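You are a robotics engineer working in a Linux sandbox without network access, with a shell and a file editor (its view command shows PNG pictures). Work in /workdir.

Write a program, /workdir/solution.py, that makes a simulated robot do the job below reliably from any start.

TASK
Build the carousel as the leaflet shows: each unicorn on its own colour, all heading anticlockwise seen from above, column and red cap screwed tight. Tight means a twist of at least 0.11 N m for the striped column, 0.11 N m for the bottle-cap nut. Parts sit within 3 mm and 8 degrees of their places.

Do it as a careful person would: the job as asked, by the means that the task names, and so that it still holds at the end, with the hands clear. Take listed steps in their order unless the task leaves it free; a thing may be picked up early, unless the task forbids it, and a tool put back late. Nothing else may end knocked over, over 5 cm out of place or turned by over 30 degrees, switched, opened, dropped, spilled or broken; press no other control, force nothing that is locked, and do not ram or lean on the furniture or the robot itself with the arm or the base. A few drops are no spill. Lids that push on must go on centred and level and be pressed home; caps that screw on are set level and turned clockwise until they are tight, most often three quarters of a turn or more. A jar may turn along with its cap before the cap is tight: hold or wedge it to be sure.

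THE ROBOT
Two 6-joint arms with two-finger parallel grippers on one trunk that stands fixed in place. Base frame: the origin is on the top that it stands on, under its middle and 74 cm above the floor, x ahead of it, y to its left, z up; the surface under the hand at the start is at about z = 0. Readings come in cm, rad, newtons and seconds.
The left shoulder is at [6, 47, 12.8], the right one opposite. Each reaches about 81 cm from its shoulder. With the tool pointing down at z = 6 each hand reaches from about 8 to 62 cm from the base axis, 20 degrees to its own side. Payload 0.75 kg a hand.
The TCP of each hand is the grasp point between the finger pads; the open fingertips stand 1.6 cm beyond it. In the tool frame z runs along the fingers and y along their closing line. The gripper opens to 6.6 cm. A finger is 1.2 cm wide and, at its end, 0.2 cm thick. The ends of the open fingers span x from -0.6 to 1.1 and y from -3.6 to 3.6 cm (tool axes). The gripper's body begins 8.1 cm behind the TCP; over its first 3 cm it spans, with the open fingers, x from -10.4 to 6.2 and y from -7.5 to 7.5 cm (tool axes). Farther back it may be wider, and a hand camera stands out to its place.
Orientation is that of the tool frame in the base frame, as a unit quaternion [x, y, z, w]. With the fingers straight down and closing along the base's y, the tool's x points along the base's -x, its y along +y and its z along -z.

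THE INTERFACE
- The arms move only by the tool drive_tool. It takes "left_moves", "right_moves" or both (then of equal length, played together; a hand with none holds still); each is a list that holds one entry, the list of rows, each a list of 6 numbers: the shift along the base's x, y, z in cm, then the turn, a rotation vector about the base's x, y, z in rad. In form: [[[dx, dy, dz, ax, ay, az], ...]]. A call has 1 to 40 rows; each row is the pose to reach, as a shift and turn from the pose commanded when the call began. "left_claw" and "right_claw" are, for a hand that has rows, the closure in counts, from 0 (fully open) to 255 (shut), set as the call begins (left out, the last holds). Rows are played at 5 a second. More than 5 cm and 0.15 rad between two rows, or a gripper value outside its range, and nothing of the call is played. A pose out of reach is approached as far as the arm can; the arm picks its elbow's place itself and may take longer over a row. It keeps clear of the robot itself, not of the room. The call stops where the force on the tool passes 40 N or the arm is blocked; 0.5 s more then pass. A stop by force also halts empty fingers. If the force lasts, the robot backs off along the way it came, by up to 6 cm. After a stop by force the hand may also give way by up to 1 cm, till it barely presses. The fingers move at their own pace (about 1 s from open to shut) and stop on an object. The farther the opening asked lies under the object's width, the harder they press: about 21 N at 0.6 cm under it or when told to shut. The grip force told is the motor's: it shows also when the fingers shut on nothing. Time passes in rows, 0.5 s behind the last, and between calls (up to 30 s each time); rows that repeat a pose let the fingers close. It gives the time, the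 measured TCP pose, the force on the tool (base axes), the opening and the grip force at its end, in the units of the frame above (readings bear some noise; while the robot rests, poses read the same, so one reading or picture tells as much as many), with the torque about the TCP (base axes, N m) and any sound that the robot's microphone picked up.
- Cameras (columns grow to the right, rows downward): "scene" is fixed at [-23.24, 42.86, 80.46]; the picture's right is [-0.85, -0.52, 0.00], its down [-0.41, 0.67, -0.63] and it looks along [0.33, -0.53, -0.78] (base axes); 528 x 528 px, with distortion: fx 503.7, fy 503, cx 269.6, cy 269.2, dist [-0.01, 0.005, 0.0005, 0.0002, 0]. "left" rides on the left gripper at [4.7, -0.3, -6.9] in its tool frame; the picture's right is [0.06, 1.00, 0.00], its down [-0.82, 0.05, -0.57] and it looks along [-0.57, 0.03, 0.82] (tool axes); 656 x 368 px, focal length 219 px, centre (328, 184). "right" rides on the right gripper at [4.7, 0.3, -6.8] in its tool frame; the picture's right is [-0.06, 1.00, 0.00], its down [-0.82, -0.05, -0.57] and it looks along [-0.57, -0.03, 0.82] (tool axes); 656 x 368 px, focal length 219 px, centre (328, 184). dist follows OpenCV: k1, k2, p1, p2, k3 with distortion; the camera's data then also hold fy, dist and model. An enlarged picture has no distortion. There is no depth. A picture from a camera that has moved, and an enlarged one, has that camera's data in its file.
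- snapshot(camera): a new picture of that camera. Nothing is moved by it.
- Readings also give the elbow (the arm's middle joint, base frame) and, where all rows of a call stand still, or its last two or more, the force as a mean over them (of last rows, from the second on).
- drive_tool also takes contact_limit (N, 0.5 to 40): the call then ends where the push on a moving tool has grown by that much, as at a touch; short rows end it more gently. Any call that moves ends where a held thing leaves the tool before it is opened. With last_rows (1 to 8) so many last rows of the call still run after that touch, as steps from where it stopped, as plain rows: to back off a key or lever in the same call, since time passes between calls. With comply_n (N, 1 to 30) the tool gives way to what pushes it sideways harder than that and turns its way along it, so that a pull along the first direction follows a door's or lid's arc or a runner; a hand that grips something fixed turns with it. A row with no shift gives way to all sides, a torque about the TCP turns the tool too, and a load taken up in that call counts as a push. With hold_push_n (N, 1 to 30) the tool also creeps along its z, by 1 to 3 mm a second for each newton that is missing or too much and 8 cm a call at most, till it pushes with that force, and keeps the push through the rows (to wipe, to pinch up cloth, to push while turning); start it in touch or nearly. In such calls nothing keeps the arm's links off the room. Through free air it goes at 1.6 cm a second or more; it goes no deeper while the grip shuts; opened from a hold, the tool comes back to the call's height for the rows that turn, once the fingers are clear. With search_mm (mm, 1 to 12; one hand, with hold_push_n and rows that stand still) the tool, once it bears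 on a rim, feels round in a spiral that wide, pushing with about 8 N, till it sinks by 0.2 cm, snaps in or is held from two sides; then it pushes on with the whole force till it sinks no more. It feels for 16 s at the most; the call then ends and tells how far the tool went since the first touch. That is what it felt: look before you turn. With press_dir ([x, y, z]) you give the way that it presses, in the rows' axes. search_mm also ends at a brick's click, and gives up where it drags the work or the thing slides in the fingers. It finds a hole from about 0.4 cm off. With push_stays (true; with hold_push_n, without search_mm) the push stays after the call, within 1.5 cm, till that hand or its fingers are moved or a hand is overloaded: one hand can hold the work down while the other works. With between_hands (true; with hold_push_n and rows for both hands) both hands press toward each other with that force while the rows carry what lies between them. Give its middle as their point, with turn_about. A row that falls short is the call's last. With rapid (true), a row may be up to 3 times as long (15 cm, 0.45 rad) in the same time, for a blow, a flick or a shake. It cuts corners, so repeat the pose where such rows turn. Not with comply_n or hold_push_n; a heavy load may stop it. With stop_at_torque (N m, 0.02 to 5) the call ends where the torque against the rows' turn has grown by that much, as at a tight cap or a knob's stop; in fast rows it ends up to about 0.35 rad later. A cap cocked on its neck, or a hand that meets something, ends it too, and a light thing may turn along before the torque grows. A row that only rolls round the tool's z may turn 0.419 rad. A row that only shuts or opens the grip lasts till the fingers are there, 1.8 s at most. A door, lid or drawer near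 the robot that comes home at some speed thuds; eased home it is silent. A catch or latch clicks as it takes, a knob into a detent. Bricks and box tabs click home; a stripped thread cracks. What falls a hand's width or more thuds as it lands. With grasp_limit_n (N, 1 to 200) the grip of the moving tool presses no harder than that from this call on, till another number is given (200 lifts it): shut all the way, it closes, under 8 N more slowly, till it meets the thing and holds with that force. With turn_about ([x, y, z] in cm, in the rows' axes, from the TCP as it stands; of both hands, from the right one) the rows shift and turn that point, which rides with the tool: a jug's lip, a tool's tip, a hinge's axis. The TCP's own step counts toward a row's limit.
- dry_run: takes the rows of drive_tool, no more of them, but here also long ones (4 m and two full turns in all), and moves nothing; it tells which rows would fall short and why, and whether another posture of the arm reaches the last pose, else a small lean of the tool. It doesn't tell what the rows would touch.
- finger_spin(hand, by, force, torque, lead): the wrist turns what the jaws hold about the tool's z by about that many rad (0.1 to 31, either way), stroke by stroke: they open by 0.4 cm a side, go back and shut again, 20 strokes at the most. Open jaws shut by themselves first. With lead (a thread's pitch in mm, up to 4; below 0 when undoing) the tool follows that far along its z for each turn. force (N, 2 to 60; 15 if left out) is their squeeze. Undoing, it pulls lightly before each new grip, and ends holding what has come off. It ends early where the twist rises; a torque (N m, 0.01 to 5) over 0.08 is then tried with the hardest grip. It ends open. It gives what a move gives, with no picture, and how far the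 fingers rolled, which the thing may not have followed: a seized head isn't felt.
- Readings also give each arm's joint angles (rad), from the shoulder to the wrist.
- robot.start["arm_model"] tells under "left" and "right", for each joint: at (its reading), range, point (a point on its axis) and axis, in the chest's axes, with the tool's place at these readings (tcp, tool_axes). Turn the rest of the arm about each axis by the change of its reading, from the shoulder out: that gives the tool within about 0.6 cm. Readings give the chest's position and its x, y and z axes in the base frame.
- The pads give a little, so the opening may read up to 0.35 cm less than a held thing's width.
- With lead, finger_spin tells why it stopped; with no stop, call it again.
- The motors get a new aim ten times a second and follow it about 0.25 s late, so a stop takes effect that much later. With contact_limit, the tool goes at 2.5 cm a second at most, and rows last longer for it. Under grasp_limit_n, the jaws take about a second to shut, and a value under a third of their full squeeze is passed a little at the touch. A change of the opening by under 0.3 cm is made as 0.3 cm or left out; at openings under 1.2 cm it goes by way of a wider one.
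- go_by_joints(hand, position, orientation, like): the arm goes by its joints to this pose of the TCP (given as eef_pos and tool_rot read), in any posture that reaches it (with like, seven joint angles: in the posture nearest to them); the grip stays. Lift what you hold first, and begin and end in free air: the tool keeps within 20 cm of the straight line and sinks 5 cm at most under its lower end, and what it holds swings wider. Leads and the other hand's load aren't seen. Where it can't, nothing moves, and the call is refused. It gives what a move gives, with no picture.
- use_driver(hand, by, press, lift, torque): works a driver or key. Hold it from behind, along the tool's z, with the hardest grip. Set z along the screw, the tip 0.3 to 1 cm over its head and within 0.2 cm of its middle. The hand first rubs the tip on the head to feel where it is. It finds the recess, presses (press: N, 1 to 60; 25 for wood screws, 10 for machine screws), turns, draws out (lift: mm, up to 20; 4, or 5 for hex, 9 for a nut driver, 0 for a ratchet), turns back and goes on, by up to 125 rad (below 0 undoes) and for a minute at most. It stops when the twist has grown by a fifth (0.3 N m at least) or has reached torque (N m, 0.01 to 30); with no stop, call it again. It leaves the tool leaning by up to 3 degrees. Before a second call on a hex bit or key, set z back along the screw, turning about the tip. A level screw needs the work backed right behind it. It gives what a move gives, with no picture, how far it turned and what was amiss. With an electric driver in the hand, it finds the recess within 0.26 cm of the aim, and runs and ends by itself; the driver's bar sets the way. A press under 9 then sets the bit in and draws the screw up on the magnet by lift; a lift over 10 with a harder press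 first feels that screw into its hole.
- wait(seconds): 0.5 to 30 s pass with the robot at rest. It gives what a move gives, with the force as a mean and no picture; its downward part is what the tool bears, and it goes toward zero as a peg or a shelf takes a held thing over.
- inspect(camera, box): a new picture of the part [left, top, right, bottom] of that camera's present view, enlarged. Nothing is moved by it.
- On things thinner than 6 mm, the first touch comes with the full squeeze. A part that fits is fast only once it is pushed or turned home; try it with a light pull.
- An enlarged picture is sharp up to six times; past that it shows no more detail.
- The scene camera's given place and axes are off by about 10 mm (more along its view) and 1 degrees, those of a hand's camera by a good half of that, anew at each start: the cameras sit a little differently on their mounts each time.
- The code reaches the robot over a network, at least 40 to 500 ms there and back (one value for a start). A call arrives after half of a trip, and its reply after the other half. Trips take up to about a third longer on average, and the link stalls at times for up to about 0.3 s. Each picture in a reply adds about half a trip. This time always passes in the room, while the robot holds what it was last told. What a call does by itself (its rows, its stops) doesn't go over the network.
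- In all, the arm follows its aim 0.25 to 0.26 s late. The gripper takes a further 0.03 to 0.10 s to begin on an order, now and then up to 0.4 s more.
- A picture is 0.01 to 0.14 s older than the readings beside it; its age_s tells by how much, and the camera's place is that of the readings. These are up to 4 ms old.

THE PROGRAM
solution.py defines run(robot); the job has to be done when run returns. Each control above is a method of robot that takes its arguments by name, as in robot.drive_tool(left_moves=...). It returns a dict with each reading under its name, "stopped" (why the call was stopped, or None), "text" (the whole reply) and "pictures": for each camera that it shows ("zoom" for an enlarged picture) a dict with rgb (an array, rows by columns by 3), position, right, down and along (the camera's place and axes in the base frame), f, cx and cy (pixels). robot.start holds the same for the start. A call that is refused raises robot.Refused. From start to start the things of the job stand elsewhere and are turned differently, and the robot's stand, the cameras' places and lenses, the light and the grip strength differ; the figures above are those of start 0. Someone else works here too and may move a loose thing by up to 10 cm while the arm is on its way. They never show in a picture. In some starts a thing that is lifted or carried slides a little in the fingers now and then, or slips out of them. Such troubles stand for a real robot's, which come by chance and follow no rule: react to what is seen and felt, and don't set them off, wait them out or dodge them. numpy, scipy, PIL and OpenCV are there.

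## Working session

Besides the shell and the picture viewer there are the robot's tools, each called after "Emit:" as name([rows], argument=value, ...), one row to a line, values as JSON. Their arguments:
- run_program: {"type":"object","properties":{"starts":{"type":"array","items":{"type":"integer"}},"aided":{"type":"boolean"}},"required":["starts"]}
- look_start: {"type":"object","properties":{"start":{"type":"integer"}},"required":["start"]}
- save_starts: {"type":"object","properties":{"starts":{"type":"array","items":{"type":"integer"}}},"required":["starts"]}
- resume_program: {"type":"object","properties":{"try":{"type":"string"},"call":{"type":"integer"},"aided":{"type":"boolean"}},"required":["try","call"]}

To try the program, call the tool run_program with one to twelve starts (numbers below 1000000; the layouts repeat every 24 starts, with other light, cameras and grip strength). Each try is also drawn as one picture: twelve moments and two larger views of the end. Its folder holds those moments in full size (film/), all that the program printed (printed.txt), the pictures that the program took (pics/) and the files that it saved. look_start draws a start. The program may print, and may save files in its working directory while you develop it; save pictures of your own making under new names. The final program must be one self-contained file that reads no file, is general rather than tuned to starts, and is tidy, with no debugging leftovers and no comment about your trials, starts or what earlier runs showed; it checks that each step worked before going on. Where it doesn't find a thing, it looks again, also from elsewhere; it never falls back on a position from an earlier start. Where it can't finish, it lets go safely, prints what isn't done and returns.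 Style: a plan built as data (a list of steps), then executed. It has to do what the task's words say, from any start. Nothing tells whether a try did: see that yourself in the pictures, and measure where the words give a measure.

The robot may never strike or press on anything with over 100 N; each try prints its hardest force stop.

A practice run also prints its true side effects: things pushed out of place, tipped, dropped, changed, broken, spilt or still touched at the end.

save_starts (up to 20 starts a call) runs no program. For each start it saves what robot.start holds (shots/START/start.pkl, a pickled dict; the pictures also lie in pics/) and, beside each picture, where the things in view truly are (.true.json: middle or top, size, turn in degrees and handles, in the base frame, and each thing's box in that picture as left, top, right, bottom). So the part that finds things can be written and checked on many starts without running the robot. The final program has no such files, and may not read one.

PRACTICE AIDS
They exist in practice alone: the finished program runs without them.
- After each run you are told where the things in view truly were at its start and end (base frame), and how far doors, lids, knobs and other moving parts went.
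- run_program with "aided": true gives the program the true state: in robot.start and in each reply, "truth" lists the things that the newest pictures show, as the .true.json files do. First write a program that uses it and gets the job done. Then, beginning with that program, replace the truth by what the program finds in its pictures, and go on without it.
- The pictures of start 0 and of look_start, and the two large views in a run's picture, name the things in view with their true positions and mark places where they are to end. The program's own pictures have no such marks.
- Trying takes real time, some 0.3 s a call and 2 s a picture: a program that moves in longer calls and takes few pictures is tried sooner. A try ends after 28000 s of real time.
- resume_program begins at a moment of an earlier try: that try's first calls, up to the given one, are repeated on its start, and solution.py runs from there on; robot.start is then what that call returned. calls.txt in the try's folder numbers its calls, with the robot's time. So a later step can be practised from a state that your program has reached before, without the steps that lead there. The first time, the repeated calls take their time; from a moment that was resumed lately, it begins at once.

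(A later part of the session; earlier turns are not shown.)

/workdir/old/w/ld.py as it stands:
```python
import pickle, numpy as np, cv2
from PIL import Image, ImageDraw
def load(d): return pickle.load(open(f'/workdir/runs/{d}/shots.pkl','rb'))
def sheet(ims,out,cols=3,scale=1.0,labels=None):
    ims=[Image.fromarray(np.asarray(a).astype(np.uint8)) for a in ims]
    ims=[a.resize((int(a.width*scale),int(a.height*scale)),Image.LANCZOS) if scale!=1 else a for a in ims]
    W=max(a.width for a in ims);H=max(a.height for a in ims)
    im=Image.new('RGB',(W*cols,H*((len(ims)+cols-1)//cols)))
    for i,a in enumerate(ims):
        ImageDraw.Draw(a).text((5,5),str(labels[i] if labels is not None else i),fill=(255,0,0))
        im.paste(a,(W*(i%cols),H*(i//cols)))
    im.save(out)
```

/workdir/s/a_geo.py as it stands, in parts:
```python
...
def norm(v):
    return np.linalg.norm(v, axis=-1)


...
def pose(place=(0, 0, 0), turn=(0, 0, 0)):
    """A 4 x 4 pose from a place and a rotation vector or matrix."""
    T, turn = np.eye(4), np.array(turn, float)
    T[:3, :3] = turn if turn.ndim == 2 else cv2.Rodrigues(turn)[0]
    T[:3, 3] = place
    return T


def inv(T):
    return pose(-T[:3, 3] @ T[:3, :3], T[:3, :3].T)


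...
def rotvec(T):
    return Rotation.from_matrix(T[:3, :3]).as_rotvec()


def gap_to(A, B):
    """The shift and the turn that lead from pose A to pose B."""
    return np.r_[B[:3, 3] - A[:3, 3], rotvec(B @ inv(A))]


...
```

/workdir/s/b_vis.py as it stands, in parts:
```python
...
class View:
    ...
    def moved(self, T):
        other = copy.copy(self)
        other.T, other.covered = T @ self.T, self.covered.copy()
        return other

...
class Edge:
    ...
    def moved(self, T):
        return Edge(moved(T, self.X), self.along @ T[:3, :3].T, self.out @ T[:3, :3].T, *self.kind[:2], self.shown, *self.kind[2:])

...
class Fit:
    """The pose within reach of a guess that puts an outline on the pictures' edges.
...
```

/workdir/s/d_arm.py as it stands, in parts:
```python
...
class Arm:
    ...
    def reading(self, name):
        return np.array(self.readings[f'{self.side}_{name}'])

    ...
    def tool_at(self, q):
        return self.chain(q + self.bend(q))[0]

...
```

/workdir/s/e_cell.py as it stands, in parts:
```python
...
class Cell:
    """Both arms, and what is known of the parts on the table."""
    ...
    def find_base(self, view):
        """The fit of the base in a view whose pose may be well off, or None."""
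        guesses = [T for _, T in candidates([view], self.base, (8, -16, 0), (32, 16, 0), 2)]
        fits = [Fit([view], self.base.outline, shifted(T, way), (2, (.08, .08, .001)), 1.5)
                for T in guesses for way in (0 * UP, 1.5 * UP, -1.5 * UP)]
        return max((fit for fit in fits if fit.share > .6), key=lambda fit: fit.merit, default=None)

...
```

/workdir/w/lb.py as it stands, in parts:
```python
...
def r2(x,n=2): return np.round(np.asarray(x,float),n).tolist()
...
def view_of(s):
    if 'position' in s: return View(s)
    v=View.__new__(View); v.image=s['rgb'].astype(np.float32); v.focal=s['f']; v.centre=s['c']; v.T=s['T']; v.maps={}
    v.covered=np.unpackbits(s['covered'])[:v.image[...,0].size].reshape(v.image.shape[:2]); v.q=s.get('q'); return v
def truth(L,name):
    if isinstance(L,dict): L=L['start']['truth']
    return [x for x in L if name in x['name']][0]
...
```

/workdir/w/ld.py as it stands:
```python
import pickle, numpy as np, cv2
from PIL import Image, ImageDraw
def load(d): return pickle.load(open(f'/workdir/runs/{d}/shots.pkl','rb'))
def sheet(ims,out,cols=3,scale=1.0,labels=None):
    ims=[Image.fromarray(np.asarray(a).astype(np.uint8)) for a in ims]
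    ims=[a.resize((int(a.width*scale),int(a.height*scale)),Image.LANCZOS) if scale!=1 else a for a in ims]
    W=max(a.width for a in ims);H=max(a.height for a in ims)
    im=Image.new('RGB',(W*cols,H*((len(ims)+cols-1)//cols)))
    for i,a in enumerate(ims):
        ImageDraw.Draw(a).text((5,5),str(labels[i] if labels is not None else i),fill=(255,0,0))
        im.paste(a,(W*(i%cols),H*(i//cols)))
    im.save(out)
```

Emit:
run_program(starts=[0,2,3,5,7,10,13,23], aided=true)

```text
start 0: the program ran to its end; ended at 126 s after 62 calls; force stops 0; side effects: none; picture: runs/011_start0/film.png
truly, at the start (base frame, cm): carousel base middle [17.3, -3.3, 3.8], turned 42.0 degrees; wooden spacer middle [-1.3, 25.5, 1.2], turned 87.0 degrees; carousel deck middle [4.5, -29.4, 1.6], turned 94.0 degrees; pink carousel unicorn middle [8.5, 24.2, 4.2], turned -95.0 degrees; yellow carousel unicorn middle [2.5, 24.7, 4.2], turned -95.0 degrees; green carousel unicorn middle [14.5, 23.7, 4.2], turned -95.0 degrees; blue carousel unicorn middle [7.8, 15.2, 4.2], turned -95.0 degrees; purple carousel unicorn middle [13.7, 14.8, 4.2], turned -95.0 degrees; striped canopy middle [21.7, -31.0, 3.0], turned -88.0 degrees; striped column middle [21.8, 14.1, 6.8], turned 85.0 degrees; bottle-cap nut middle [21.6, 26.8, 1.3], turned 143.0 degrees; carousel leaflet middle [46.6, -3.6, 13.3], turned -101.0 degrees; canopy board middle [12.0, -25.9, 0.3], turned -91.0 degrees; rider board middle [12.7, 19.4, 1.1], turned -95.0 degrees
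truly, at the end (base frame, cm): carousel base middle [17.3, -3.3, 3.8], turned 42.0 degrees; wooden spacer middle [-1.3, 25.5, 1.2], turned 87.0 degrees; carousel deck middle [4.5, -29.4, 1.6], turned 94.0 degrees; pink carousel unicorn middle [8.5, 24.2, 4.2], turned -95.0 degrees; yellow carousel unicorn middle [2.5, 24.7, 4.2], turned -95.0 degrees; green carousel unicorn middle [14.5, 23.7, 4.2], turned -95.0 degrees; blue carousel unicorn middle [7.8, 15.2, 4.2], turned -95.0 degrees; purple carousel unicorn middle [13.7, 14.8, 4.2], turned -95.0 degrees; striped canopy middle [21.7, -31.0, 3.0], turned -88.0 degrees; striped column middle [21.8, 14.1, 6.8], turned 85.0 degrees; bottle-cap nut middle [21.6, 26.8, 1.3], turned 143.0 degrees; canopy board middle [12.0, -25.9, 0.3], turned -91.0 degrees; rider board middle [12.7, 19.4, 1.1], turned -95.0 degrees; carousel leaflet middle [46.6, -3.6, 13.3], turned -101.0 degrees
n 10 miss [7.2, 5.0, 4.9, 6.3, 4.3, 3.6, 8.2, 5.8, 5.0, 6.1] base [16.86, -2.75, 0.0] [17.3, -3.3, 3.8] cpu 5 74.2
[-0.1, -5.2, -0.2, -0.8, 0.7, -0.3, 0.0, 2.5, 3.2, 2.1, 2.9, 0.0]
[1.6, 0.9, -4.3, -2.1, 2.3, -2.3, -0.0, -0.3, 1.1, 5.7, 5.7, 0.0]

start 2: the program ran to its end; ended at 108 s after 66 calls; force stops 0; side effects: none; picture: runs/011_start2/film.png
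truly, at the start (base frame, cm): carousel base middle [19.3, 0.0, 3.8], turned -85.0 degrees; wooden spacer middle [-1.8, 22.2, 1.1], turned -110.0 degrees; carousel deck middle [3.9, -25.3, 1.6], turned -70.0 degrees; pink carousel unicorn middle [8.5, 25.7, 4.2], turned -90.0 degrees; yellow carousel unicorn middle [2.5, 25.7, 4.2], turned -90.0 degrees; green carousel unicorn middle [14.5, 25.6, 4.2], turned -90.0 degrees; blue carousel unicorn middle [8.5, 16.7, 4.2], turned -90.0 degrees; purple carousel unicorn middle [14.5, 16.6, 4.2], turned -90.0 degrees; striped canopy middle [22.8, -35.4, 2.9], turned 1.0 degrees; striped column middle [22.6, 16.6, 6.8], turned 90.0 degrees; bottle-cap nut middle [8.3, 33.7, 0.7], turned 132.0 degrees; carousel leaflet middle [43.2, 4.4, 13.3], turned -96.0 degrees; rider board middle [13.1, 21.2, 1.1], turned -90.0 degrees; canopy board middle [12.7, -25.3, 0.3], turned -90.0 degrees
truly, at the end (base frame, cm): carousel base middle [19.3, 0.0, 3.8], turned -85.0 degrees; wooden spacer middle [-1.8, 22.2, 1.1], turned -110.0 degrees; carousel deck middle [3.9, -25.3, 1.6], turned -70.0 degrees; pink carousel unicorn middle [8.5, 25.7, 4.2], turned -90.0 degrees; yellow carousel unicorn middle [2.5, 25.7, 4.2], turned -90.0 degrees; green carousel unicorn middle [14.5, 25.6, 4.2], turned -90.0 degrees; blue carousel unicorn middle [8.5, 16.7, 4.2], turned -90.0 degrees; purple carousel unicorn middle [14.5, 16.6, 4.2], turned -90.0 degrees; striped canopy middle [22.8, -35.4, 2.9], turned 1.0 degrees; striped column middle [22.6, 16.6, 6.8], turned 90.0 degrees; bottle-cap nut middle [8.3, 33.7, 0.7], turned 132.0 degrees; canopy board middle [12.7, -25.3, 0.3], turned -90.0 degrees; rider board middle [13.1, 21.2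, 1.1], turned -90.0 degrees; carousel leaflet middle [43.2, 4.4, 13.3], turned -96.0 degrees
n 12 miss [1.3, 2.2, 1.9, 5.5, 1.8, 2.0, 0.8, 0.5, 1.3, 1.1, 1.0, 1.0] base [19.96, 0.03, 0.0] [19.3, 0.0, 3.8] cpu 6 66.8
[-0.3, 0.3, -0.7, -0.5, -0.6, 1.5, 0.0, 0.0, 0.2, 1.3, 1.8, 0.0]
[-2.1, 0.4, 0.3, 2.8, 0.5, -0.4, 0.0, -0.2, -0.2, -1.2, 0.0, -0.0]

start 3: the program ran to its end; ended at 102 s after 62 calls; force stops 0; side effects: none; picture: runs/011_start3/film.png
truly, at the start (base frame, cm): carousel base middle [15.6, -1.5, 3.8], turned 178.0 degrees; wooden spacer middle [2.9, 18.3, 1.3], turned -169.0 degrees; carousel deck middle [5.3, -20.1, 1.6], turned 93.0 degrees; pink carousel unicorn middle [7.9, 24.0, 4.2], turned -90.0 degrees; yellow carousel unicorn middle [1.9, 24.0, 4.2], turned -90.0 degrees; green carousel unicorn middle [13.9, 24.0, 4.2], turned -90.0 degrees; blue carousel unicorn middle [7.9, 15.0, 4.2], turned -90.0 degrees; purple carousel unicorn middle [13.9, 15.0, 4.2], turned -90.0 degrees; striped canopy middle [22.0, -18.9, 3.0], turned 92.0 degrees; striped column middle [22.0, 15.0, 6.8], turned 90.0 degrees; bottle-cap nut middle [23.6, 33.0, 0.7], turned -133.0 degrees; carousel leaflet middle [46.7, -2.4, 13.3], turned -102.0 degrees; canopy board middle [13.7, -23.9, 0.3], turned -86.0 degrees; rider board middle [12.5, 19.5, 1.1], turned -90.0 degrees
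truly, at the end (base frame, cm): carousel base middle [15.6, -1.5, 3.8], turned 178.0 degrees; wooden spacer middle [2.9, 18.3, 1.3], turned -169.0 degrees; carousel deck middle [5.3, -20.1, 1.6], turned 93.0 degrees; pink carousel unicorn middle [7.9, 24.0, 4.2], turned -90.0 degrees; yellow carousel unicorn middle [1.9, 24.0, 4.2], turned -90.0 degrees; green carousel unicorn middle [13.9, 24.0, 4.2], turned -90.0 degrees; blue carousel unicorn middle [7.9, 15.0, 4.2], turned -90.0 degrees; purple carousel unicorn middle [13.9, 15.0, 4.2], turned -90.0 degrees; striped canopy middle [22.0, -18.9, 3.0], turned 92.0 degrees; striped column middle [22.0, 15.0, 6.8], turned 90.0 degrees; bottle-cap nut middle [23.6, 33.0, 0.7], turned -133.0 degrees; canopy board middle [13.7, -23.9, 0.3], turned -86.0 degrees; rider board middle [12.5, 19.5, 1.1], turned -90.0 degrees; carousel leaflet middle [46.7, -2.4, 13.3], turned -102.0 degrees
n 10 miss [1.1, 2.9, 3.3, 1.9, 3.1, 0.8, 2.6, 2.9, 1.4, 3.7] base [15.25, -1.28, 0.0] [15.6, -1.5, 3.8] cpu 5 59.1
[1.0, -2.2, -1.0, -0.1, -0.2, -2.0, -0.0, 1.4, 1.1, 2.4, 3.1, 0.0]
[-1.2, -1.7, -1.1, 3.4, 2.1, 1.1, -0.0, 0.8, 0.7, 1.2, 2.8, -0.0]

start 5: the program ran to its end; ended at 142 s after 68 calls; force stops 0; side effects: none; picture: runs/011_start5/film.png
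truly, at the start (base frame, cm): carousel base middle [20.3, -2.3, 3.8], turned -42.0 degrees; wooden spacer middle [17.1, 22.8, 1.3], turned -81.0 degrees; carousel deck middle [4.9, -23.8, 1.6], turned 95.0 degrees; pink carousel unicorn middle [7.9, 24.0, 4.2], turned -90.0 degrees; yellow carousel unicorn middle [1.9, 24.0, 4.2], turned -90.0 degrees; green carousel unicorn middle [13.9, 24.0, 4.2], turned -90.0 degrees; blue carousel unicorn middle [7.9, 15.0, 4.2], turned -90.0 degrees; purple carousel unicorn middle [13.9, 15.0, 4.2], turned -90.0 degrees; striped canopy middle [22.2, -27.0, 3.0], turned 89.0 degrees; striped column middle [22.0, 15.0, 6.8], turned 90.0 degrees; bottle-cap nut middle [19.3, 27.7, 1.3], turned 121.0 degrees; carousel leaflet middle [45.5, -6.5, 13.3], turned -96.0 degrees; rider board middle [12.5, 19.5, 1.1], turned -90.0 degrees; canopy board middle [13.4, -26.9, 0.3], turned -91.0 degrees
truly, at the end (base frame, cm): carousel base middle [20.3, -2.3, 3.8], turned -42.0 degrees; wooden spacer middle [17.1, 22.8, 1.3], turned -81.0 degrees; carousel deck middle [4.9, -23.8, 1.6], turned 95.0 degrees; pink carousel unicorn middle [7.9, 24.0, 4.2], turned -90.0 degrees; yellow carousel unicorn middle [1.9, 24.0, 4.2], turned -90.0 degrees; green carousel unicorn middle [13.9, 24.0, 4.2], turned -90.0 degrees; blue carousel unicorn middle [7.9, 15.0, 4.2], turned -90.0 degrees; purple carousel unicorn middle [13.9, 15.0, 4.2], turned -90.0 degrees; striped canopy middle [22.2, -27.0, 3.0], turned 89.0 degrees; striped column middle [22.0, 15.0, 6.8], turned 90.0 degrees; bottle-cap nut middle [19.3, 27.7, 1.3], turned 121.0 degrees; canopy board middle [13.4, -26.9, 0.3], turned -91.0 degrees; rider board middle [12.5, 19.5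, 1.1], turned -90.0 degrees; carousel leaflet middle [45.5, -6.5, 13.3], turned -96.0 degrees
n 13 miss [6.6, 2.2, 2.3, 2.0, 3.8, 1.6, 0.7, 3.0, 3.0, 4.4, 3.5, 2.7, 5.4] base [20.42, -1.88, 0.0] [20.3, -2.3, 3.8] cpu 7 90.5
[0.0, -1.6, 1.0, -2.0, -0.3, -1.9, 0.0, 0.7, 0.9, -1.8, 0.9, 0.0]
[-1.6, -0.9, -2.3, 4.3, 2.4, -1.3, 0.0, 0.3, 0.7, 4.0, 4.0, -0.0]

start 7: the program ran to its end; ended at 103 s after 64 calls; force stops 0; side effects: none; picture: runs/011_start7/film.png
truly, at the start (base frame, cm): carousel base middle [17.4, 0.5, 3.8], turned -73.0 degrees; wooden spacer middle [-0.6, 30.2, 1.2], turned -173.0 degrees; carousel deck middle [2.6, -29.7, 1.5], turned 34.0 degrees; pink carousel unicorn middle [9.3, 28.1, 4.2], turned -88.0 degrees; yellow carousel unicorn middle [3.4, 27.9, 4.2], turned -88.0 degrees; green carousel unicorn middle [15.3, 28.4, 4.2], turned -88.0 degrees; blue carousel unicorn middle [9.7, 19.1, 4.2], turned -88.0 degrees; purple carousel unicorn middle [15.7, 19.4, 4.2], turned -88.0 degrees; striped canopy middle [22.3, -20.5, 3.0], turned 90.0 degrees; striped column middle [23.8, 19.7, 6.8], turned 92.0 degrees; bottle-cap nut middle [22.1, 38.7, 0.7], turned 76.0 degrees; carousel leaflet middle [45.3, 3.4, 13.3], turned -78.0 degrees; canopy board middle [13.5, -20.5, 0.3], turned -90.0 degrees; rider board middle [14.1, 23.8, 1.1], turned -88.0 degrees
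truly, at the end (base frame, cm): carousel base middle [17.4, 0.5, 3.8], turned -73.0 degrees; wooden spacer middle [-0.6, 30.2, 1.2], turned -173.0 degrees; carousel deck middle [2.6, -29.7, 1.5], turned 34.0 degrees; pink carousel unicorn middle [9.3, 28.1, 4.2], turned -88.0 degrees; yellow carousel unicorn middle [3.4, 27.9, 4.2], turned -88.0 degrees; green carousel unicorn middle [15.3, 28.4, 4.2], turned -88.0 degrees; blue carousel unicorn middle [9.7, 19.1, 4.2], turned -88.0 degrees; purple carousel unicorn middle [15.7, 19.4, 4.2], turned -88.0 degrees; striped canopy middle [22.3, -20.5, 3.0], turned 90.0 degrees; striped column middle [23.8, 19.7, 6.8], turned 92.0 degrees; bottle-cap nut middle [22.1, 38.7, 0.7], turned 76.0 degrees; rider board middle [14.1, 23.8, 1.1], turned -88.0 degrees; canopy board middle [13.5, -20.5, 0.3], turned -90.0 degrees; carousel leaflet middle [45.3, 3.4, 13.3], turned -78.0 degrees
n 11 miss [3.5, 4.1, 5.2, 5.1, 3.5, 6.1, 1.2, 0.7, 1.8, 1.1, 2.2] base [18.31, 0.69, 0.0] [17.4, 0.5, 3.8] cpu 5 61.6
[-1.2, -2.6, -0.7, 2.5, -1.7, -2.9, 0.0, 1.3, 1.5, 3.2, 4.4, 0.0]
[-1.7, -0.4, 0.5, 3.1, -1.2, 1.3, 0.0, -0.0, -0.4, -1.0, -0.4, -0.0]

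start 10: the program ran to its end; ended at 122 s after 70 calls; force stops 0; side effects: none; picture: runs/011_start10/film.png
truly, at the start (base frame, cm): carousel base middle [21.3, -2.6, 3.8], turned -180.0 degrees; wooden spacer middle [20.7, 15.2, 1.1], turned -144.0 degrees; carousel deck middle [2.7, -30.0, 1.5], turned -84.0 degrees; pink carousel unicorn middle [7.9, 29.0, 4.2], turned -90.0 degrees; yellow carousel unicorn middle [1.9, 29.0, 4.2], turned -90.0 degrees; green carousel unicorn middle [13.9, 29.0, 4.2], turned -90.0 degrees; blue carousel unicorn middle [7.9, 20.0, 4.2], turned -90.0 degrees; purple carousel unicorn middle [13.9, 20.0, 4.2], turned -90.0 degrees; striped canopy middle [22.3, -20.5, 3.0], turned 90.0 degrees; striped column middle [22.0, 20.0, 6.8], turned 90.0 degrees; bottle-cap nut middle [19.6, 37.0, 0.7], turned 4.0 degrees; carousel leaflet middle [43.6, 12.8, 13.3], turned -89.0 degrees; rider board middle [12.5, 24.5, 1.1], turned -90.0 degrees; canopy board middle [13.5, -20.5, 0.3], turned -90.0 degrees
truly, at the end (base frame, cm): carousel base middle [21.3, -2.6, 3.8], turned -180.0 degrees; wooden spacer middle [20.7, 15.2, 1.1], turned -144.0 degrees; carousel deck middle [2.7, -30.0, 1.5], turned -84.0 degrees; pink carousel unicorn middle [7.9, 29.0, 4.2], turned -90.0 degrees; yellow carousel unicorn middle [1.9, 29.0, 4.2], turned -90.0 degrees; green carousel unicorn middle [13.9, 29.0, 4.2], turned -90.0 degrees; blue carousel unicorn middle [7.9, 20.0, 4.2], turned -90.0 degrees; purple carousel unicorn middle [13.9, 20.0, 4.2], turned -90.0 degrees; striped canopy middle [22.3, -20.5, 3.0], turned 90.0 degrees; striped column middle [22.0, 20.0, 6.8], turned 90.0 degrees; bottle-cap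 nut middle [19.6, 37.0, 0.7], turned 4.0 degrees; rider board middle [12.5, 24.5, 1.1], turned -90.0 degrees; canopy board middle [13.5, -20.5, 0.3], turned -90.0 degrees; carousel leaflet middle [43.6, 12.8, 13.3], turned -89.0 degrees
n 14 miss [14.2, 3.5, 2.9, 5.0, 4.5, 4.6, 4.0, 1.0, 3.1, 3.3, 2.7, 4.0, 1.6, 3.8] base [21.76, -2.9, 0.0] [21.3, -2.6, 3.8] cpu 7 78.0
[-0.1, 1.3, -2.9, 2.0, -0.2, 1.7, 0.0, -0.5, 0.2, 3.8, 4.7, -0.0]
[0.1, -0.2, -1.7, -2.8, 2.1, -1.1, -0.0, 0.3, 0.5, 3.1, 2.7, 0.0]

start 13: the program ran to its end; ended at 101 s after 64 calls; force stops 0; side effects: none; picture: runs/011_start13/film.png
truly, at the start (base frame, cm): carousel base middle [17.5, -1.0, 3.8], turned -107.0 degrees; wooden spacer middle [-1.3, 27.8, 1.1], turned 147.0 degrees; carousel deck middle [0.9, -29.6, 1.6], turned -78.0 degrees; pink carousel unicorn middle [8.7, 24.5, 4.2], turned -92.0 degrees; yellow carousel unicorn middle [2.7, 24.7, 4.2], turned -92.0 degrees; green carousel unicorn middle [14.7, 24.3, 4.2], turned -92.0 degrees; blue carousel unicorn middle [8.4, 15.5, 4.2], turned -92.0 degrees; purple carousel unicorn middle [14.4, 15.3, 4.2], turned -92.0 degrees; striped canopy middle [23.2, -27.5, 3.0], turned -171.0 degrees; striped column middle [22.5, 15.0, 6.8], turned 88.0 degrees; bottle-cap nut middle [20.8, 26.9, 1.3], turned -113.0 degrees; carousel leaflet middle [43.4, 4.0, 13.3], turned -91.0 degrees; rider board middle [13.1, 19.8, 1.1], turned -92.0 degrees; canopy board middle [12.5, -23.4, 0.3], turned -85.0 degrees
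truly, at the end (base frame, cm): carousel base middle [17.5, -1.0, 3.8], turned -107.0 degrees; wooden spacer middle [-1.3, 27.8, 1.1], turned 147.0 degrees; carousel deck middle [0.9, -29.6, 1.6], turned -78.0 degrees; pink carousel unicorn middle [8.7, 24.5, 4.2], turned -92.0 degrees; yellow carousel unicorn middle [2.7, 24.7, 4.2], turned -92.0 degrees; green carousel unicorn middle [14.7, 24.3, 4.2], turned -92.0 degrees; blue carousel unicorn middle [8.4, 15.5, 4.2], turned -92.0 degrees; purple carousel unicorn middle [14.4, 15.3, 4.2], turned -92.0 degrees; striped canopy middle [23.2, -27.5, 3.0], turned -171.0 degrees; striped column middle [22.5, 15.0, 6.8], turned 88.0 degrees; bottle-cap nut middle [20.8, 26.9, 1.3], turned -113.0 degrees; rider board middle [13.1, 19.8, 1.1], turned -92.0 degrees; canopy board middle [12.5, -23.4, 0.3], turned -85.0 degrees; carousel leaflet middle [43.4, 4.0, 13.3], turned -91.0 degrees
n 11 miss [1.7, 2.8, 4.3, 2.8, 5.2, 1.1, 0.9, 1.6, 2.3, 0.7, 1.5] base [17.76, -0.96, 0.0] [17.5, -1.0, 3.8] cpu 5 60.0
[-1.1, -2.5, -1.2, 2.7, 0.9, 0.8, -0.0, 1.3, 1.2, 2.8, 4.0, -0.0]
[0.5, 0.1, 0.4, -0.2, -2.3, -2.1, -0.0, -0.0, -0.4, -1.4, -0.2, -0.0]

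start 23: the program ran to its end; ended at 122 s after 64 calls; force stops 0; side effects: none; picture: runs/011_start23/film.png
truly, at the start (base frame, cm): carousel base middle [16.5, 0.6, 3.8], turned 100.0 degrees; wooden spacer middle [29.3, -16.3, 1.3], turned -145.0 degrees; carousel deck middle [29.4, 25.8, 1.6], turned 4.0 degrees; pink carousel unicorn middle [20.3, -24.4, 4.2], turned 89.0 degrees; yellow carousel unicorn middle [26.3, -24.5, 4.2], turned 89.0 degrees; green carousel unicorn middle [14.3, -24.3, 4.2], turned 89.0 degrees; blue carousel unicorn middle [20.5, -15.4, 4.2], turned 89.0 degrees; purple carousel unicorn middle [14.5, -15.3, 4.2], turned 89.0 degrees; striped canopy middle [7.0, 27.1, 3.0], turned -86.0 degrees; striped column middle [6.4, -15.1, 6.8], turned -91.0 degrees; bottle-cap nut middle [20.0, -33.6, 0.7], turned 83.0 degrees; rider board middle [15.8, -19.8, 1.1], turned 89.0 degrees; canopy board middle [15.7, 27.6, 0.3], turned 94.0 degrees
truly, at the end (base frame, cm): carousel base middle [16.5, 0.6, 3.8], turned 100.0 degrees; wooden spacer middle [29.3, -16.3, 1.3], turned -145.0 degrees; carousel deck middle [29.4, 25.8, 1.6], turned 4.0 degrees; pink carousel unicorn middle [20.3, -24.4, 4.2], turned 89.0 degrees; yellow carousel unicorn middle [26.3, -24.5, 4.2], turned 89.0 degrees; green carousel unicorn middle [14.3, -24.3, 4.2], turned 89.0 degrees; blue carousel unicorn middle [20.5, -15.4, 4.2], turned 89.0 degrees; purple carousel unicorn middle [14.5, -15.3, 4.2], turned 89.0 degrees; striped canopy middle [7.0, 27.1, 3.0], turned -86.0 degrees; striped column middle [6.4, -15.1, 6.8], turned -91.0 degrees; bottle-cap nut middle [20.0, -33.6, 0.7], turned 83.0 degrees; canopy board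 middle [15.7, 27.6, 0.3], turned 94.0 degrees; rider board middle [15.8, -19.8, 1.1], turned 89.0 degrees; carousel leaflet middle [-16.1, 9.8, 13.3], turned 89.0 degrees
n 11 miss [1.8, 1.1, 1.2, 3.2, 1.1, 1.6, 2.5, 1.4, 2.4, 1.5, 2.7] base [16.46, 0.34, 0.0] [16.5, 0.6, 3.8] cpu 6 74.1
[-0.1, 0.6, 0.6, 0.9, -0.8, -3.1, 0.0, -0.3, -0.8, -1.7, -1.1, 0.0]
[1.2, 1.1, -0.3, -5.9, 2.1, 0.5, -0.0, -0.3, -0.0, -1.4, 1.1, -0.0]
```

```bash
cd /workdir/w; cat >> lb.py <<'EOF'
class Stub:
    def __init__(s,D,k=0):
        s.start=dict(D['start'],pictures=pickle.load(open(f'/workdir/shots/{k}/start.pkl','rb'))['pictures'])
def cell_of(D):
    c=Cell(Stub(D))
    for a in c.arms:
        sh=[s for s in D['shots'] if s['side']==a.side]
        if sh: a.lens.T=sh[-1]['lens']; a.flaws=sh[-1]['flaws']
    return c
EOF
cat > t3.py <<'EOF'
exec(open('lb.py').read())
out={}
for d in sorted(glob.glob('/workdir/runs/011_*')):
    d=os.path.basename(d); D=load(d); c=cell_of(D); S=[]
    for i,s in enumerate(D['shots']):
        if s['tag']!='calibrate': continue
        v=view_of(s); f=c.find_base(v)
        if f is None: print(d,i,'none'); continue
        f=Fit([v],c.base.outline,f.T,(2,(.08,.08,.001)),.2)
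        S.append((s['side'],s['q'],inv(s['tool'])@f.T,f.share,f.support,f.spread,i))
    out[d]=S
    print(d,[(x[6],round(x[3],2),round(x[4])) for x in S]); print('   lens',[ (r2(a.lens.T[:3,3])) for a in c.arms])
pickle.dump(out,open('cal011.pkl','wb'))
EOF
python3 t3.py
```

```text
011_start0 [(0, np.float64(0.88), 80), (1, np.float64(0.95), 95), (2, np.float64(0.97), 97), (3, np.float64(0.95), 100), (4, np.float64(1.0), 90), (5, np.float64(0.93), 85), (6, np.float64(0.93), 91), (7, np.float64(0.94), 88), (8, np.float64(0.99), 95), (9, np.float64(0.94), 100)]
   lens [[4.35, 0.38, -6.21], [4.07, 0.37, -5.85]]
011_start10 [(0, np.float64(0.69), 53), (1, np.float64(0.84), 98), (2, np.float64(0.94), 99), (3, np.float64(0.83), 81), (4, np.float64(0.97), 94), (5, np.float64(0.72), 77), (6, np.float64(0.97), 100), (7, np.float64(0.99), 89), (8, np.float64(1.0), 99), (9, np.float64(0.98), 96), (10, np.float64(0.97), 95), (11, np.float64(0.96), 93), (12, np.float64(1.0), 90), (13, np.float64(0.98), 103)]
   lens [[4.09, -0.28, -6.15], [4.2, -0.18, -6.33]]
011_start13 [(0, np.float64(0.99), 78), (1, np.float64(0.96), 95), (2, np.float64(0.99), 93), (3, np.float64(1.0), 100), (4, np.float64(0.98), 103), (5, np.float64(0.99), 92), (6, np.float64(0.99), 98), (7, np.float64(1.0), 99), (8, np.float64(0.99), 93), (9, np.float64(1.0), 102), (10, np.float64(0.99), 102)]
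   lens [[4.76, 0.5, -6.7], [4.41, 0.15, -7.04]]
011_start2 [(0, np.float64(0.95), 76), (1, np.float64(0.94), 97), (2, np.float64(0.95), 95), (3, np.float64(0.97), 95), (4, np.float64(0.93), 89), (5, np.float64(0.97), 101), (6, np.float64(1.0), 92), (7, np.float64(0.98), 99), (8, np.float64(1.0), 96), (9, np.float64(0.99), 94), (10, np.float64(1.0), 90), (11, np.float64(0.99), 103)]
   lens [[3.72, -0.18, -6.09], [4.08, -0.07, -6.82]]
011_start23 [(0, np.float64(1.0), 81), (1, np.float64(0.99), 100), (2, np.float64(0.99), 99), (3, np.float64(1.0), 93), (4, np.float64(0.97), 101), (5, np.float64(0.98), 102), (6, np.float64(1.0), 89), (7, np.float64(0.97), 98), (8, np.float64(1.0), 99), (9, np.float64(0.99), 97), (10, np.float64(0.97), 100)]
   lens [[4.88, -0.44, -6.59], [4.99, 0.21, -6.67]]
011_start3 [(0, np.float64(0.97), 77), (1, np.float64(1.0), 98), (2, np.float64(1.0), 95), (3, np.float64(1.0), 99), (4, np.float64(0.99), 104), (5, np.float64(1.0), 91), (6, np.float64(0.99), 97), (7, np.float64(0.97), 95), (8, np.float64(1.0), 100), (9, np.float64(0.95), 99)]
   lens [[4.54, 0.29, -6.51], [5.18, 0.09, -7.21]]
011_start5 [(0, np.float64(0.96), 87), (1, np.float64(1.0), 99), (2, np.float64(0.99), 99), (3, np.float64(0.99), 94), (4, np.float64(1.0), 96), (5, np.float64(0.99), 103), (6, np.float64(1.0), 90), (7, np.float64(0.99), 100), (8, np.float64(0.99), 94), (9, np.float64(0.99), 95), (10, np.float64(0.99), 95), (11, np.float64(1.0), 95), (12, np.float64(0.97), 100)]
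   lens [[4.74, -0.09, -6.55], [3.98, -0.39, -5.91]]
011_start7 [(0, np.float64(0.99), 79), (1, np.float64(0.99), 97), (2, np.float64(0.99), 96), (3, np.float64(0.99), 95), (4, np.float64(1.0), 99), (5, np.float64(0.97), 102), (6, np.float64(1.0), 93), (7, np.float64(0.99), 98), (8, np.float64(1.0), 99), (9, np.float64(1.0), 101), (10, np.float64(0.97), 99)]
   lens [[4.67, 0.31, -6.42], [4.66, 0.28, -7.22]]
```

```bash
cd /workdir/w; cat > t4.py <<'EOF'
exec(open('lb.py').read())
out=pickle.load(open('cal011.pkl','rb'))
for d,S in out.items():
    D=load(d); c=cell_of(D); tb=np.array(truth(D,'carousel base')['centre'])*[1,1,0]
    for a in c.arms:
        O=[s for s in S if s[0]==a.side and s[3]>.8]
        L=a.lens.T
        def res(x,mode):
            a.flaws=x[:12]; o=[]
            for s in O:
                C=inv(L)@s[2]
                M=pose(x[12:15],x[15:18]) if mode&1 else pose()
                if mode&2: C=C.copy(); C[2,3]*=1+x[18]
                T=a.tool_at(s[1])@M@L@C
                o.append(np.r_[(T[:3,3]-tb)/.1,T[:2,2]/.005])
            return np.r_[np.concatenate(o),x[:12]/.03,x[12:15]/.5,x[15:18]/.02,x[18]/.01]
        line=f'{d[4:]:8s}{a.side:6s}{len(O)}'
        for mode in (0,1,2,3):
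            x=least_squares(res,np.zeros(19),args=(mode,)).x; r=res(x,mode)
            line+=f' | {np.sqrt(np.mean(r[:-19]**2)):.2f}'
        print(line,r2(np.degrees(x[:12]),1),r2(x[12:15]),r2(np.degrees(x[15:18]),1),r2(x[18],3), 'lens',r2(L[:3,3]))
EOF
python3 t4.py
```

```text
start0  left  4 | 2.77 | 1.60 | 2.72 | 1.60 [0.1, -0.6, 0.6, -1.7, -0.2, 1.7, -0.0, 0.2, 1.2, 0.3, 0.5, 0.0] [0.14, -0.26, -0.81] [0.7, -0.6, -0.8] -0.01 lens [4.35, 0.38, -6.21]
start0  right 6 | 2.62 | 0.90 | 1.85 | 0.85 [1.2, 0.6, -0.3, -2.6, -0.3, 0.2, 0.0, -0.3, -0.5, 1.2, -0.3, -0.0] [0.21, 0.1, -0.98] [-0.7, 0.5, 0.1] -0.013 lens [4.07, 0.37, -5.85]
start10 left  5 | 1.47 | 0.60 | 1.33 | 0.60 [0.3, -1.9, 0.8, 1.9, -2.4, 2.2, 0.0, 0.8, -0.2, 1.6, -0.3, 0.0] [0.14, -0.41, -0.33] [-0.3, -0.1, -1.0] -0.003 lens [4.09, -0.28, -6.15]
start10 right 7 | 1.40 | 0.48 | 1.33 | 0.47 [0.6, 1.5, -0.9, -2.6, 1.3, 0.3, 0.0, -0.5, -0.2, 0.2, 0.6, 0.0] [0.14, 0.42, -0.53] [0.5, -0.3, 0.1] -0.006 lens [4.2, -0.18, -6.33]
start13 left  5 | 1.62 | 0.33 | 1.45 | 0.31 [-0.8, -1.1, -0.0, 2.4, 0.2, 1.7, -0.0, 0.6, 0.1, 0.1, 0.9, -0.0] [0.13, -0.32, -0.47] [0.2, -0.2, -0.8] -0.009 lens [4.76, 0.5, -6.7]
start13 right 6 | 0.67 | 0.44 | 0.64 | 0.43 [0.8, -0.6, 0.2, -0.2, -2.1, -1.2, 0.0, 0.3, -0.0, -0.5, 0.3, -0.0] [-0.18, 0.1, 0.3] [-0.0, 0.2, -0.5] -0.003 lens [4.41, 0.15, -7.04]
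start2  left  6 | 1.53 | 1.31 | 1.52 | 1.30 [0.3, -0.1, -0.2, -0.2, -0.8, 1.1, 0.0, 0.1, 0.1, 1.9, 1.3, 0.0] [-0.17, -0.22, 0.07] [-0.5, 0.1, -0.5] -0.006 lens [3.72, -0.18, -6.09]
start2  right 6 | 0.54 | 0.34 | 0.49 | 0.33 [-1.4, -0.7, 0.5, 2.8, 0.6, -0.4, 0.0, 0.2, 0.1, -0.3, 0.6, -0.0] [-0.18, -0.04, 0.3] [-0.0, 0.1, -0.2] -0.003 lens [4.08, -0.07, -6.82]
start23 left  6 | 0.89 | 0.55 | 0.86 | 0.55 [-0.2, -0.9, 0.5, 0.9, -0.5, -1.7, -0.0, 0.3, -0.1, -0.2, -0.0, -0.0] [-0.18, -0.12, 0.38] [0.1, 0.2, 0.7] -0.001 lens [4.88, -0.44, -6.59]
start23 right 5 | 0.97 | 0.63 | 0.86 | 0.61 [1.3, 1.9, -0.9, -6.0, 2.3, 0.5, -0.0, -0.8, 0.1, -1.0, 1.2, -0.0] [-0.22, -0.01, 0.15] [-0.2, -0.1, 0.2] -0.004 lens [4.99, 0.21, -6.67]
start3  left  5 | 1.24 | 0.42 | 1.13 | 0.40 [0.5, -0.1, -0.2, -0.0, -1.0, -0.6, -0.0, 0.3, 0.1, 0.4, 0.2, 0.0] [0.07, -0.35, -0.59] [-0.4, -0.1, 0.3] -0.007 lens [4.54, 0.29, -6.51]
start3  right 5 | 1.12 | 0.42 | 0.94 | 0.37 [-1.8, -1.4, 0.5, 3.6, 1.2, 1.3, -0.0, 0.6, -0.1, -0.2, 0.2, -0.0] [0.03, 0.31, -0.36] [0.5, 0.0, 0.6] -0.009 lens [5.18, 0.09, -7.21]
start5  left  6 | 1.63 | 1.51 | 1.62 | 1.50 [0.3, 0.0, -0.0, -2.1, 0.2, -0.8, 0.0, -0.1, 0.5, -2.0, 0.7, -0.0] [-0.06, -0.13, 0.29] [0.1, -0.1, 0.4] -0.006 lens [4.74, -0.09, -6.55]
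start5  right 7 | 1.60 | 0.80 | 1.31 | 0.76 [-1.8, -1.4, 0.5, 4.5, 1.0, -0.0, -0.0, 0.5, -0.4, 0.5, 0.3, -0.0] [0.06, 0.4, -0.52] [0.4, 0.1, -0.0] -0.012 lens [3.98, -0.39, -5.91]
start7  left  6 | 2.11 | 0.88 | 1.98 | 0.84 [-0.0, -1.2, 0.7, 2.2, -2.6, -0.2, -0.0, 0.6, 0.3, 2.2, 0.9, 0.0] [0.07, -0.51, -0.41] [0.1, -0.1, 0.1] -0.012 lens [4.67, 0.31, -6.42]
start7  right 5 | 0.81 | 0.54 | 0.77 | 0.51 [-0.7, -2.1, 0.8, 2.9, -0.8, 0.9, -0.0, 0.7, -0.1, -0.0, 0.6, -0.0] [-0.16, -0.03, 0.45] [-0.3, -0.0, 0.4] -0.005 lens [4.66, 0.28, -7.22]
```

```bash
cd /workdir/w; cat > t5.py <<'EOF'
exec(open('lb.py').read())
out=pickle.load(open('cal011.pkl','rb'))
for d,S in out.items():
    D=load(d); k=int(d.split('start')[1]); c0=Cell(Stub(D,k)); c=cell_of(D); tb=np.array(truth(D,'carousel base')['centre'])*[1,1,0]
    for a,a0 in zip(c.arms,c0.arms):
        O=[s for s in S if s[0]==a.side and s[3]>.8]
        L=a.lens.T
        def res(x,mode):
            a.flaws=x[:12]; o=[]
            for s in O:
                M=pose(x[12:15],x[15:18]) if mode&1 else pose()
                B=pose(x[18:21]) if mode&2 else pose()
                T=B@a.tool_at(s[1])@M@s[2]
                o.append(np.r_[(T[:3,3]-tb)/.1,T[:2,2]/.005])
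            return np.r_[np.concatenate(o),x[:6]/.03,x[6:12]/.01,x[12:15]/.5,x[15:18]/.02,x[18:]/.5]
        line=f'{d[4:]:8s}{a.side:6s}{len(O)}'
        X={}
        for mode in (0,1,2,3):
            X[mode]=x=least_squares(res,np.zeros(21),args=(mode,)).x; r=res(x,mode)
            line+=f' | {np.sqrt(np.mean(r[:-21]**2)):.2f}'
        R=Rotation.from_quat(D['start'][a.side+'_tool_rot']).as_matrix()
        print(line,'base',r2(X[2][18:]),'both',r2(x[12:15]),r2(x[18:]), 'nominal',r2(a0.lens.T[:3,3]),'found-nom',r2(gap_to(a0.lens.T,L)[:3]),r2(np.degrees(gap_to(a0.lens.T,L)[3:]),1), r2(a.shoulder,1))
EOF
python3 t5.py
```

```text
start0  left  4 | 2.97 | 1.61 | 2.72 | 1.61 base [0.06, -0.09, 1.25] both [0.3, -0.22, -1.12] [0.01, -0.08, 0.11] nominal [4.8, -0.29, -6.72] found-nom [-0.45, 0.67, 0.5] [-0.2, 0.5, 1.0] [6.0, 47.0, 12.8]
start0  right 6 | 3.00 | 0.91 | 2.90 | 0.86 base [-0.22, -0.51, 0.08] both [0.41, 0.11, -1.36] [-0.15, -0.11, -0.25] nominal [4.66, 0.35, -6.86] found-nom [-0.6, 0.02, 1.01] [0.9, -0.4, 0.9] [6.0, -47.0, 12.8]
start10 left  5 | 1.64 | 0.68 | 1.43 | 0.49 base [-0.19, 0.5, 0.9] both [0.15, -0.43, -0.54] [-0.14, 0.36, 0.03] nominal [4.82, -0.27, -6.67] found-nom [-0.73, -0.01, 0.52] [0.4, -0.1, 0.6] [6.0, 47.0, 12.8]
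start10 right 7 | 1.52 | 0.50 | 1.46 | 0.50 base [-0.09, -0.07, 0.63] both [0.25, 0.42, -0.73] [-0.01, 0.13, -0.02] nominal [4.66, 0.35, -6.88] found-nom [-0.45, -0.53, 0.55] [-0.3, 0.4, -1.2] [6.0, -47.0, 12.8]
start13 left  5 | 1.88 | 0.43 | 1.66 | 0.31 base [-0.02, 0.42, 1.18] both [0.25, -0.33, -0.85] [0.0, 0.28, 0.05] nominal [4.79, -0.27, -6.73] found-nom [-0.03, 0.78, 0.03] [0.1, 0.2, 1.3] [6.0, 47.0, 12.8]
start13 right 6 | 0.70 | 0.46 | 0.69 | 0.43 base [-0.08, -0.02, -0.26] both [-0.14, 0.12, 0.15] [-0.1, -0.09, -0.27] nominal [4.66, 0.32, -6.85] found-nom [-0.25, -0.18, -0.2] [0.6, -0.0, -0.2] [6.0, -47.0, 12.8]
start2  left  6 | 1.59 | 1.36 | 1.56 | 1.32 base [-0.11, 0.22, 0.13] both [-0.07, -0.23, -0.24] [-0.09, 0.24, -0.06] nominal [4.75, -0.28, -6.63] found-nom [-1.03, 0.1, 0.54] [0.0, -0.1, -0.0] [6.0, 47.0, 12.8]
start2  right 6 | 0.56 | 0.38 | 0.48 | 0.30 base [0.07, -0.19, -0.18] both [-0.13, -0.02, 0.15] [0.07, -0.22, -0.1] nominal [4.76, 0.24, -6.86] found-nom [-0.67, -0.31, 0.04] [-0.5, 0.0, 0.6] [6.0, -47.0, 12.8]
start23 left  6 | 0.94 | 0.56 | 0.89 | 0.51 base [0.01, 0.04, -0.41] both [-0.16, -0.12, 0.31] [-0.02, 0.17, -0.17] nominal [4.59, -0.29, -6.71] found-nom [0.29, -0.14, 0.12] [-0.4, -0.5, -0.5] [6.0, 47.0, 12.8]
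start23 right 5 | 1.03 | 0.72 | 0.98 | 0.66 base [-0.03, 0.36, -0.19] both [-0.14, -0.02, -0.07] [-0.05, 0.3, -0.36] nominal [4.76, 0.23, -6.85] found-nom [0.23, -0.02, 0.18] [-0.1, -0.0, 0.3] [6.0, -47.0, 12.8]
start3  left  5 | 1.44 | 0.43 | 1.30 | 0.39 base [-0.06, 0.03, 0.76] both [0.18, -0.35, -0.87] [-0.05, 0.0, -0.17] nominal [4.65, -0.36, -6.72] found-nom [-0.11, 0.64, 0.2] [0.5, 0.4, 1.2] [6.0, 47.0, 12.8]
start3  right 5 | 1.28 | 0.46 | 1.23 | 0.42 base [0.09, -0.33, 0.52] both [0.15, 0.32, -0.63] [0.11, -0.27, 0.01] nominal [4.76, 0.28, -6.83] found-nom [0.42, -0.19, -0.37] [-1.1, -0.7, -0.8] [6.0, -47.0, 12.8]
start5  left  6 | 1.69 | 1.56 | 1.63 | 1.52 base [0.07, -0.32, -0.24] both [0.04, -0.13, 0.07] [0.05, -0.29, -0.28] nominal [4.62, -0.3, -6.74] found-nom [0.13, 0.22, 0.19] [0.4, 0.6, -0.5] [6.0, 47.0, 12.8]
start5  right 7 | 1.92 | 0.83 | 1.75 | 0.73 base [-0.06, -0.68, 0.61] both [0.21, 0.42, -0.82] [0.05, -0.38, -0.19] nominal [4.77, 0.26, -6.83] found-nom [-0.79, -0.65, 0.92] [-0.4, 0.5, -1.1] [6.0, -47.0, 12.8]
start7  left  6 | 2.33 | 0.95 | 2.24 | 0.84 base [-0.08, 0.37, 0.82] both [0.26, -0.55, -0.93] [-0.09, 0.36, -0.25] nominal [4.77, -0.23, -6.73] found-nom [-0.1, 0.54, 0.31] [-1.2, 0.3, 0.3] [6.0, 47.0, 12.8]
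start7  right 5 | 0.83 | 0.59 | 0.70 | 0.33 base [-0.03, -0.39, -0.16] both [-0.13, -0.01, 0.15] [-0.04, -0.44, -0.15] nominal [4.66, 0.27, -6.87] found-nom [-0.01, 0.01, -0.35] [0.1, -0.1, -0.1] [6.0, -47.0, 12.8]
```

```bash
cd /workdir/w; cat > t6.py <<'EOF'
exec(open('lb.py').read())
for k in (0,10,13,2,23,3,5,7):
    D=load(f'011_start{k}'); c=Cell(Stub(D,k))
    for a in c.arms:
        H=inv(a.home); p=moved(H,a.pivots); ax=a.axes@H[:3,:3].T
        R=Rotation.from_quat(D['start'][a.side+'_tool_rot']).as_matrix()
        print(k,a.side,'p4',r2(p[4]),'p5',r2(p[5]),'ax5',r2(ax[5],3),'len',r2([norm(a.pivots[2]-a.pivots[1]),norm(a.pivots[4]-a.pivots[2])]),'tcp-eef',r2(a.home[:3,3]-a.reading('eef_pos')),r2(np.degrees(rotvec(a.home@inv(pose(turn=R)))),1))
print(D['start']['arm_model']['left'])
EOF
python3 t6.py
```

```text
0 left p4 [-0.01, -0.0, -19.97] p5 [-0.0, -0.0, -9.5] ax5 [-0.001, 0.0, -1.0] len [30.59, 30.0] tcp-eef [0.0, -0.05, 0.01] [0.0, -0.1, 0.0]
0 right p4 [-0.01, -0.0, -19.98] p5 [-0.01, -0.01, -9.5] ax5 [0.001, 0.0, 1.0] len [30.59, 30.0] tcp-eef [0.0, -0.02, 0.0] [-0.1, 0.1, 0.0]
10 left p4 [-0.01, -0.0, -19.97] p5 [0.0, -0.0, -9.5] ax5 [-0.001, 0.0, -1.0] len [30.59, 30.0] tcp-eef [-0.02, -0.01, 0.02] [-0.0, -0.0, -0.0]
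10 right p4 [-0.0, 0.0, -19.97] p5 [0.0, -0.0, -9.5] ax5 [0.001, 0.0, 1.0] len [30.58, 30.0] tcp-eef [-0.01, -0.02, 0.03] [0.1, 0.0, 0.0]
13 left p4 [-0.01, 0.0, -19.97] p5 [-0.0, -0.0, -9.5] ax5 [-0.001, 0.0, -1.0] len [30.59, 29.99] tcp-eef [-0.02, -0.03, -0.02] [0.1, 0.0, 0.0]
13 right p4 [-0.01, -0.0, -19.97] p5 [-0.0, 0.0, -9.5] ax5 [0.001, 0.0, 1.0] len [30.59, 30.0] tcp-eef [-0.02, -0.02, -0.0] [-0.0, -0.0, 0.0]
2 left p4 [-0.0, 0.0, -19.98] p5 [-0.0, -0.0, -9.5] ax5 [-0.001, 0.0, -1.0] len [30.59, 29.99] tcp-eef [-0.01, -0.01, -0.02] [0.1, 0.0, 0.0]
2 right p4 [-0.01, 0.0, -19.98] p5 [0.0, 0.01, -9.5] ax5 [0.001, 0.0, 1.0] len [30.58, 30.01] tcp-eef [-0.01, 0.0, 0.0] [-0.0, -0.0, 0.0]
23 left p4 [-0.01, -0.0, -19.97] p5 [-0.0, -0.0, -9.5] ax5 [-0.001, 0.0, -1.0] len [30.59, 30.0] tcp-eef [0.01, 0.01, 0.02] [0.0, -0.1, -0.0]
23 right p4 [-0.0, -0.0, -19.98] p5 [0.0, 0.0, -9.5] ax5 [0.001, 0.0, 1.0] len [30.59, 29.99] tcp-eef [0.01, 0.01, -0.01] [0.1, 0.0, 0.0]
3 left p4 [-0.01, 0.0, -19.97] p5 [-0.01, 0.01, -9.5] ax5 [-0.001, 0.0, -1.0] len [30.59, 30.0] tcp-eef [0.0, -0.02, -0.01] [0.0, 0.1, -0.0]
3 right p4 [-0.02, -0.01, -19.98] p5 [-0.0, -0.01, -9.5] ax5 [0.001, 0.0, 1.0] len [30.59, 30.0] tcp-eef [-0.01, 0.0, -0.01] [0.0, 0.0, -0.1]
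5 left p4 [-0.01, -0.0, -19.97] p5 [-0.01, 0.0, -9.5] ax5 [-0.001, 0.0, -1.0] len [30.59, 30.0] tcp-eef [-0.0, -0.02, -0.01] [0.0, -0.1, -0.0]
5 right p4 [-0.01, -0.0, -19.97] p5 [0.0, -0.01, -9.5] ax5 [0.001, -0.0, 1.0] len [30.59, 30.01] tcp-eef [-0.01, 0.0, -0.01] [-0.1, -0.0, 0.0]
7 left p4 [-0.01, -0.0, -19.98] p5 [-0.0, -0.0, -9.5] ax5 [-0.001, -0.0, -1.0] len [30.59, 30.0] tcp-eef [-0.01, -0.02, 0.01] [-0.0, -0.1, 0.0]
7 right p4 [-0.02, 0.01, -19.97] p5 [-0.0, 0.0, -9.5] ax5 [0.001, 0.0, 1.0] len [30.59, 30.0] tcp-eef [0.0, -0.02, 0.01] [-0.0, 0.1, -0.0]
{'at': [0.65083, -0.07784, 0.0, 1.35612, 0.00017, 1.87291, 0.65048], 'range': [[-3.05433, 3.05433], [-1.81514, 1.22173], [0.0, 0.0], [0.03491, 3.10669], [-3.05433, 3.05433], [-1.8326, 2.19911], [-3.05433, 3.05433]], 'point': [[6.0, 47.0, -4.8], [6.0, 47.0, 0.0], [6.0, 47.0, 0.0], [8.87, 44.82, 30.38], [24.1, 33.21, 36.14], [31.72, 27.41, 39.03], [31.64, 27.47, 28.55]], 'axis': [[0.0, 0.0, -1.0], [0.6059, 0.7956, 0.0], [0.0, 0.0, 0.0], [0.6059, 0.7956, 0.0], [-0.7618, 0.5801, -0.2883], [0.6059, 0.7955, -0.0001], [0.0078, -0.0058, 1.0]], 'slides': [False, False, False, False, False, False, False], 'tcp': [31.57, 27.53, 19.05], 'tool_axes': [[-1.0, -0.0003, 0.007], [-0.0003, 1.0, 0.0058], [-0.007, 0.0058, -1.0]]}
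```

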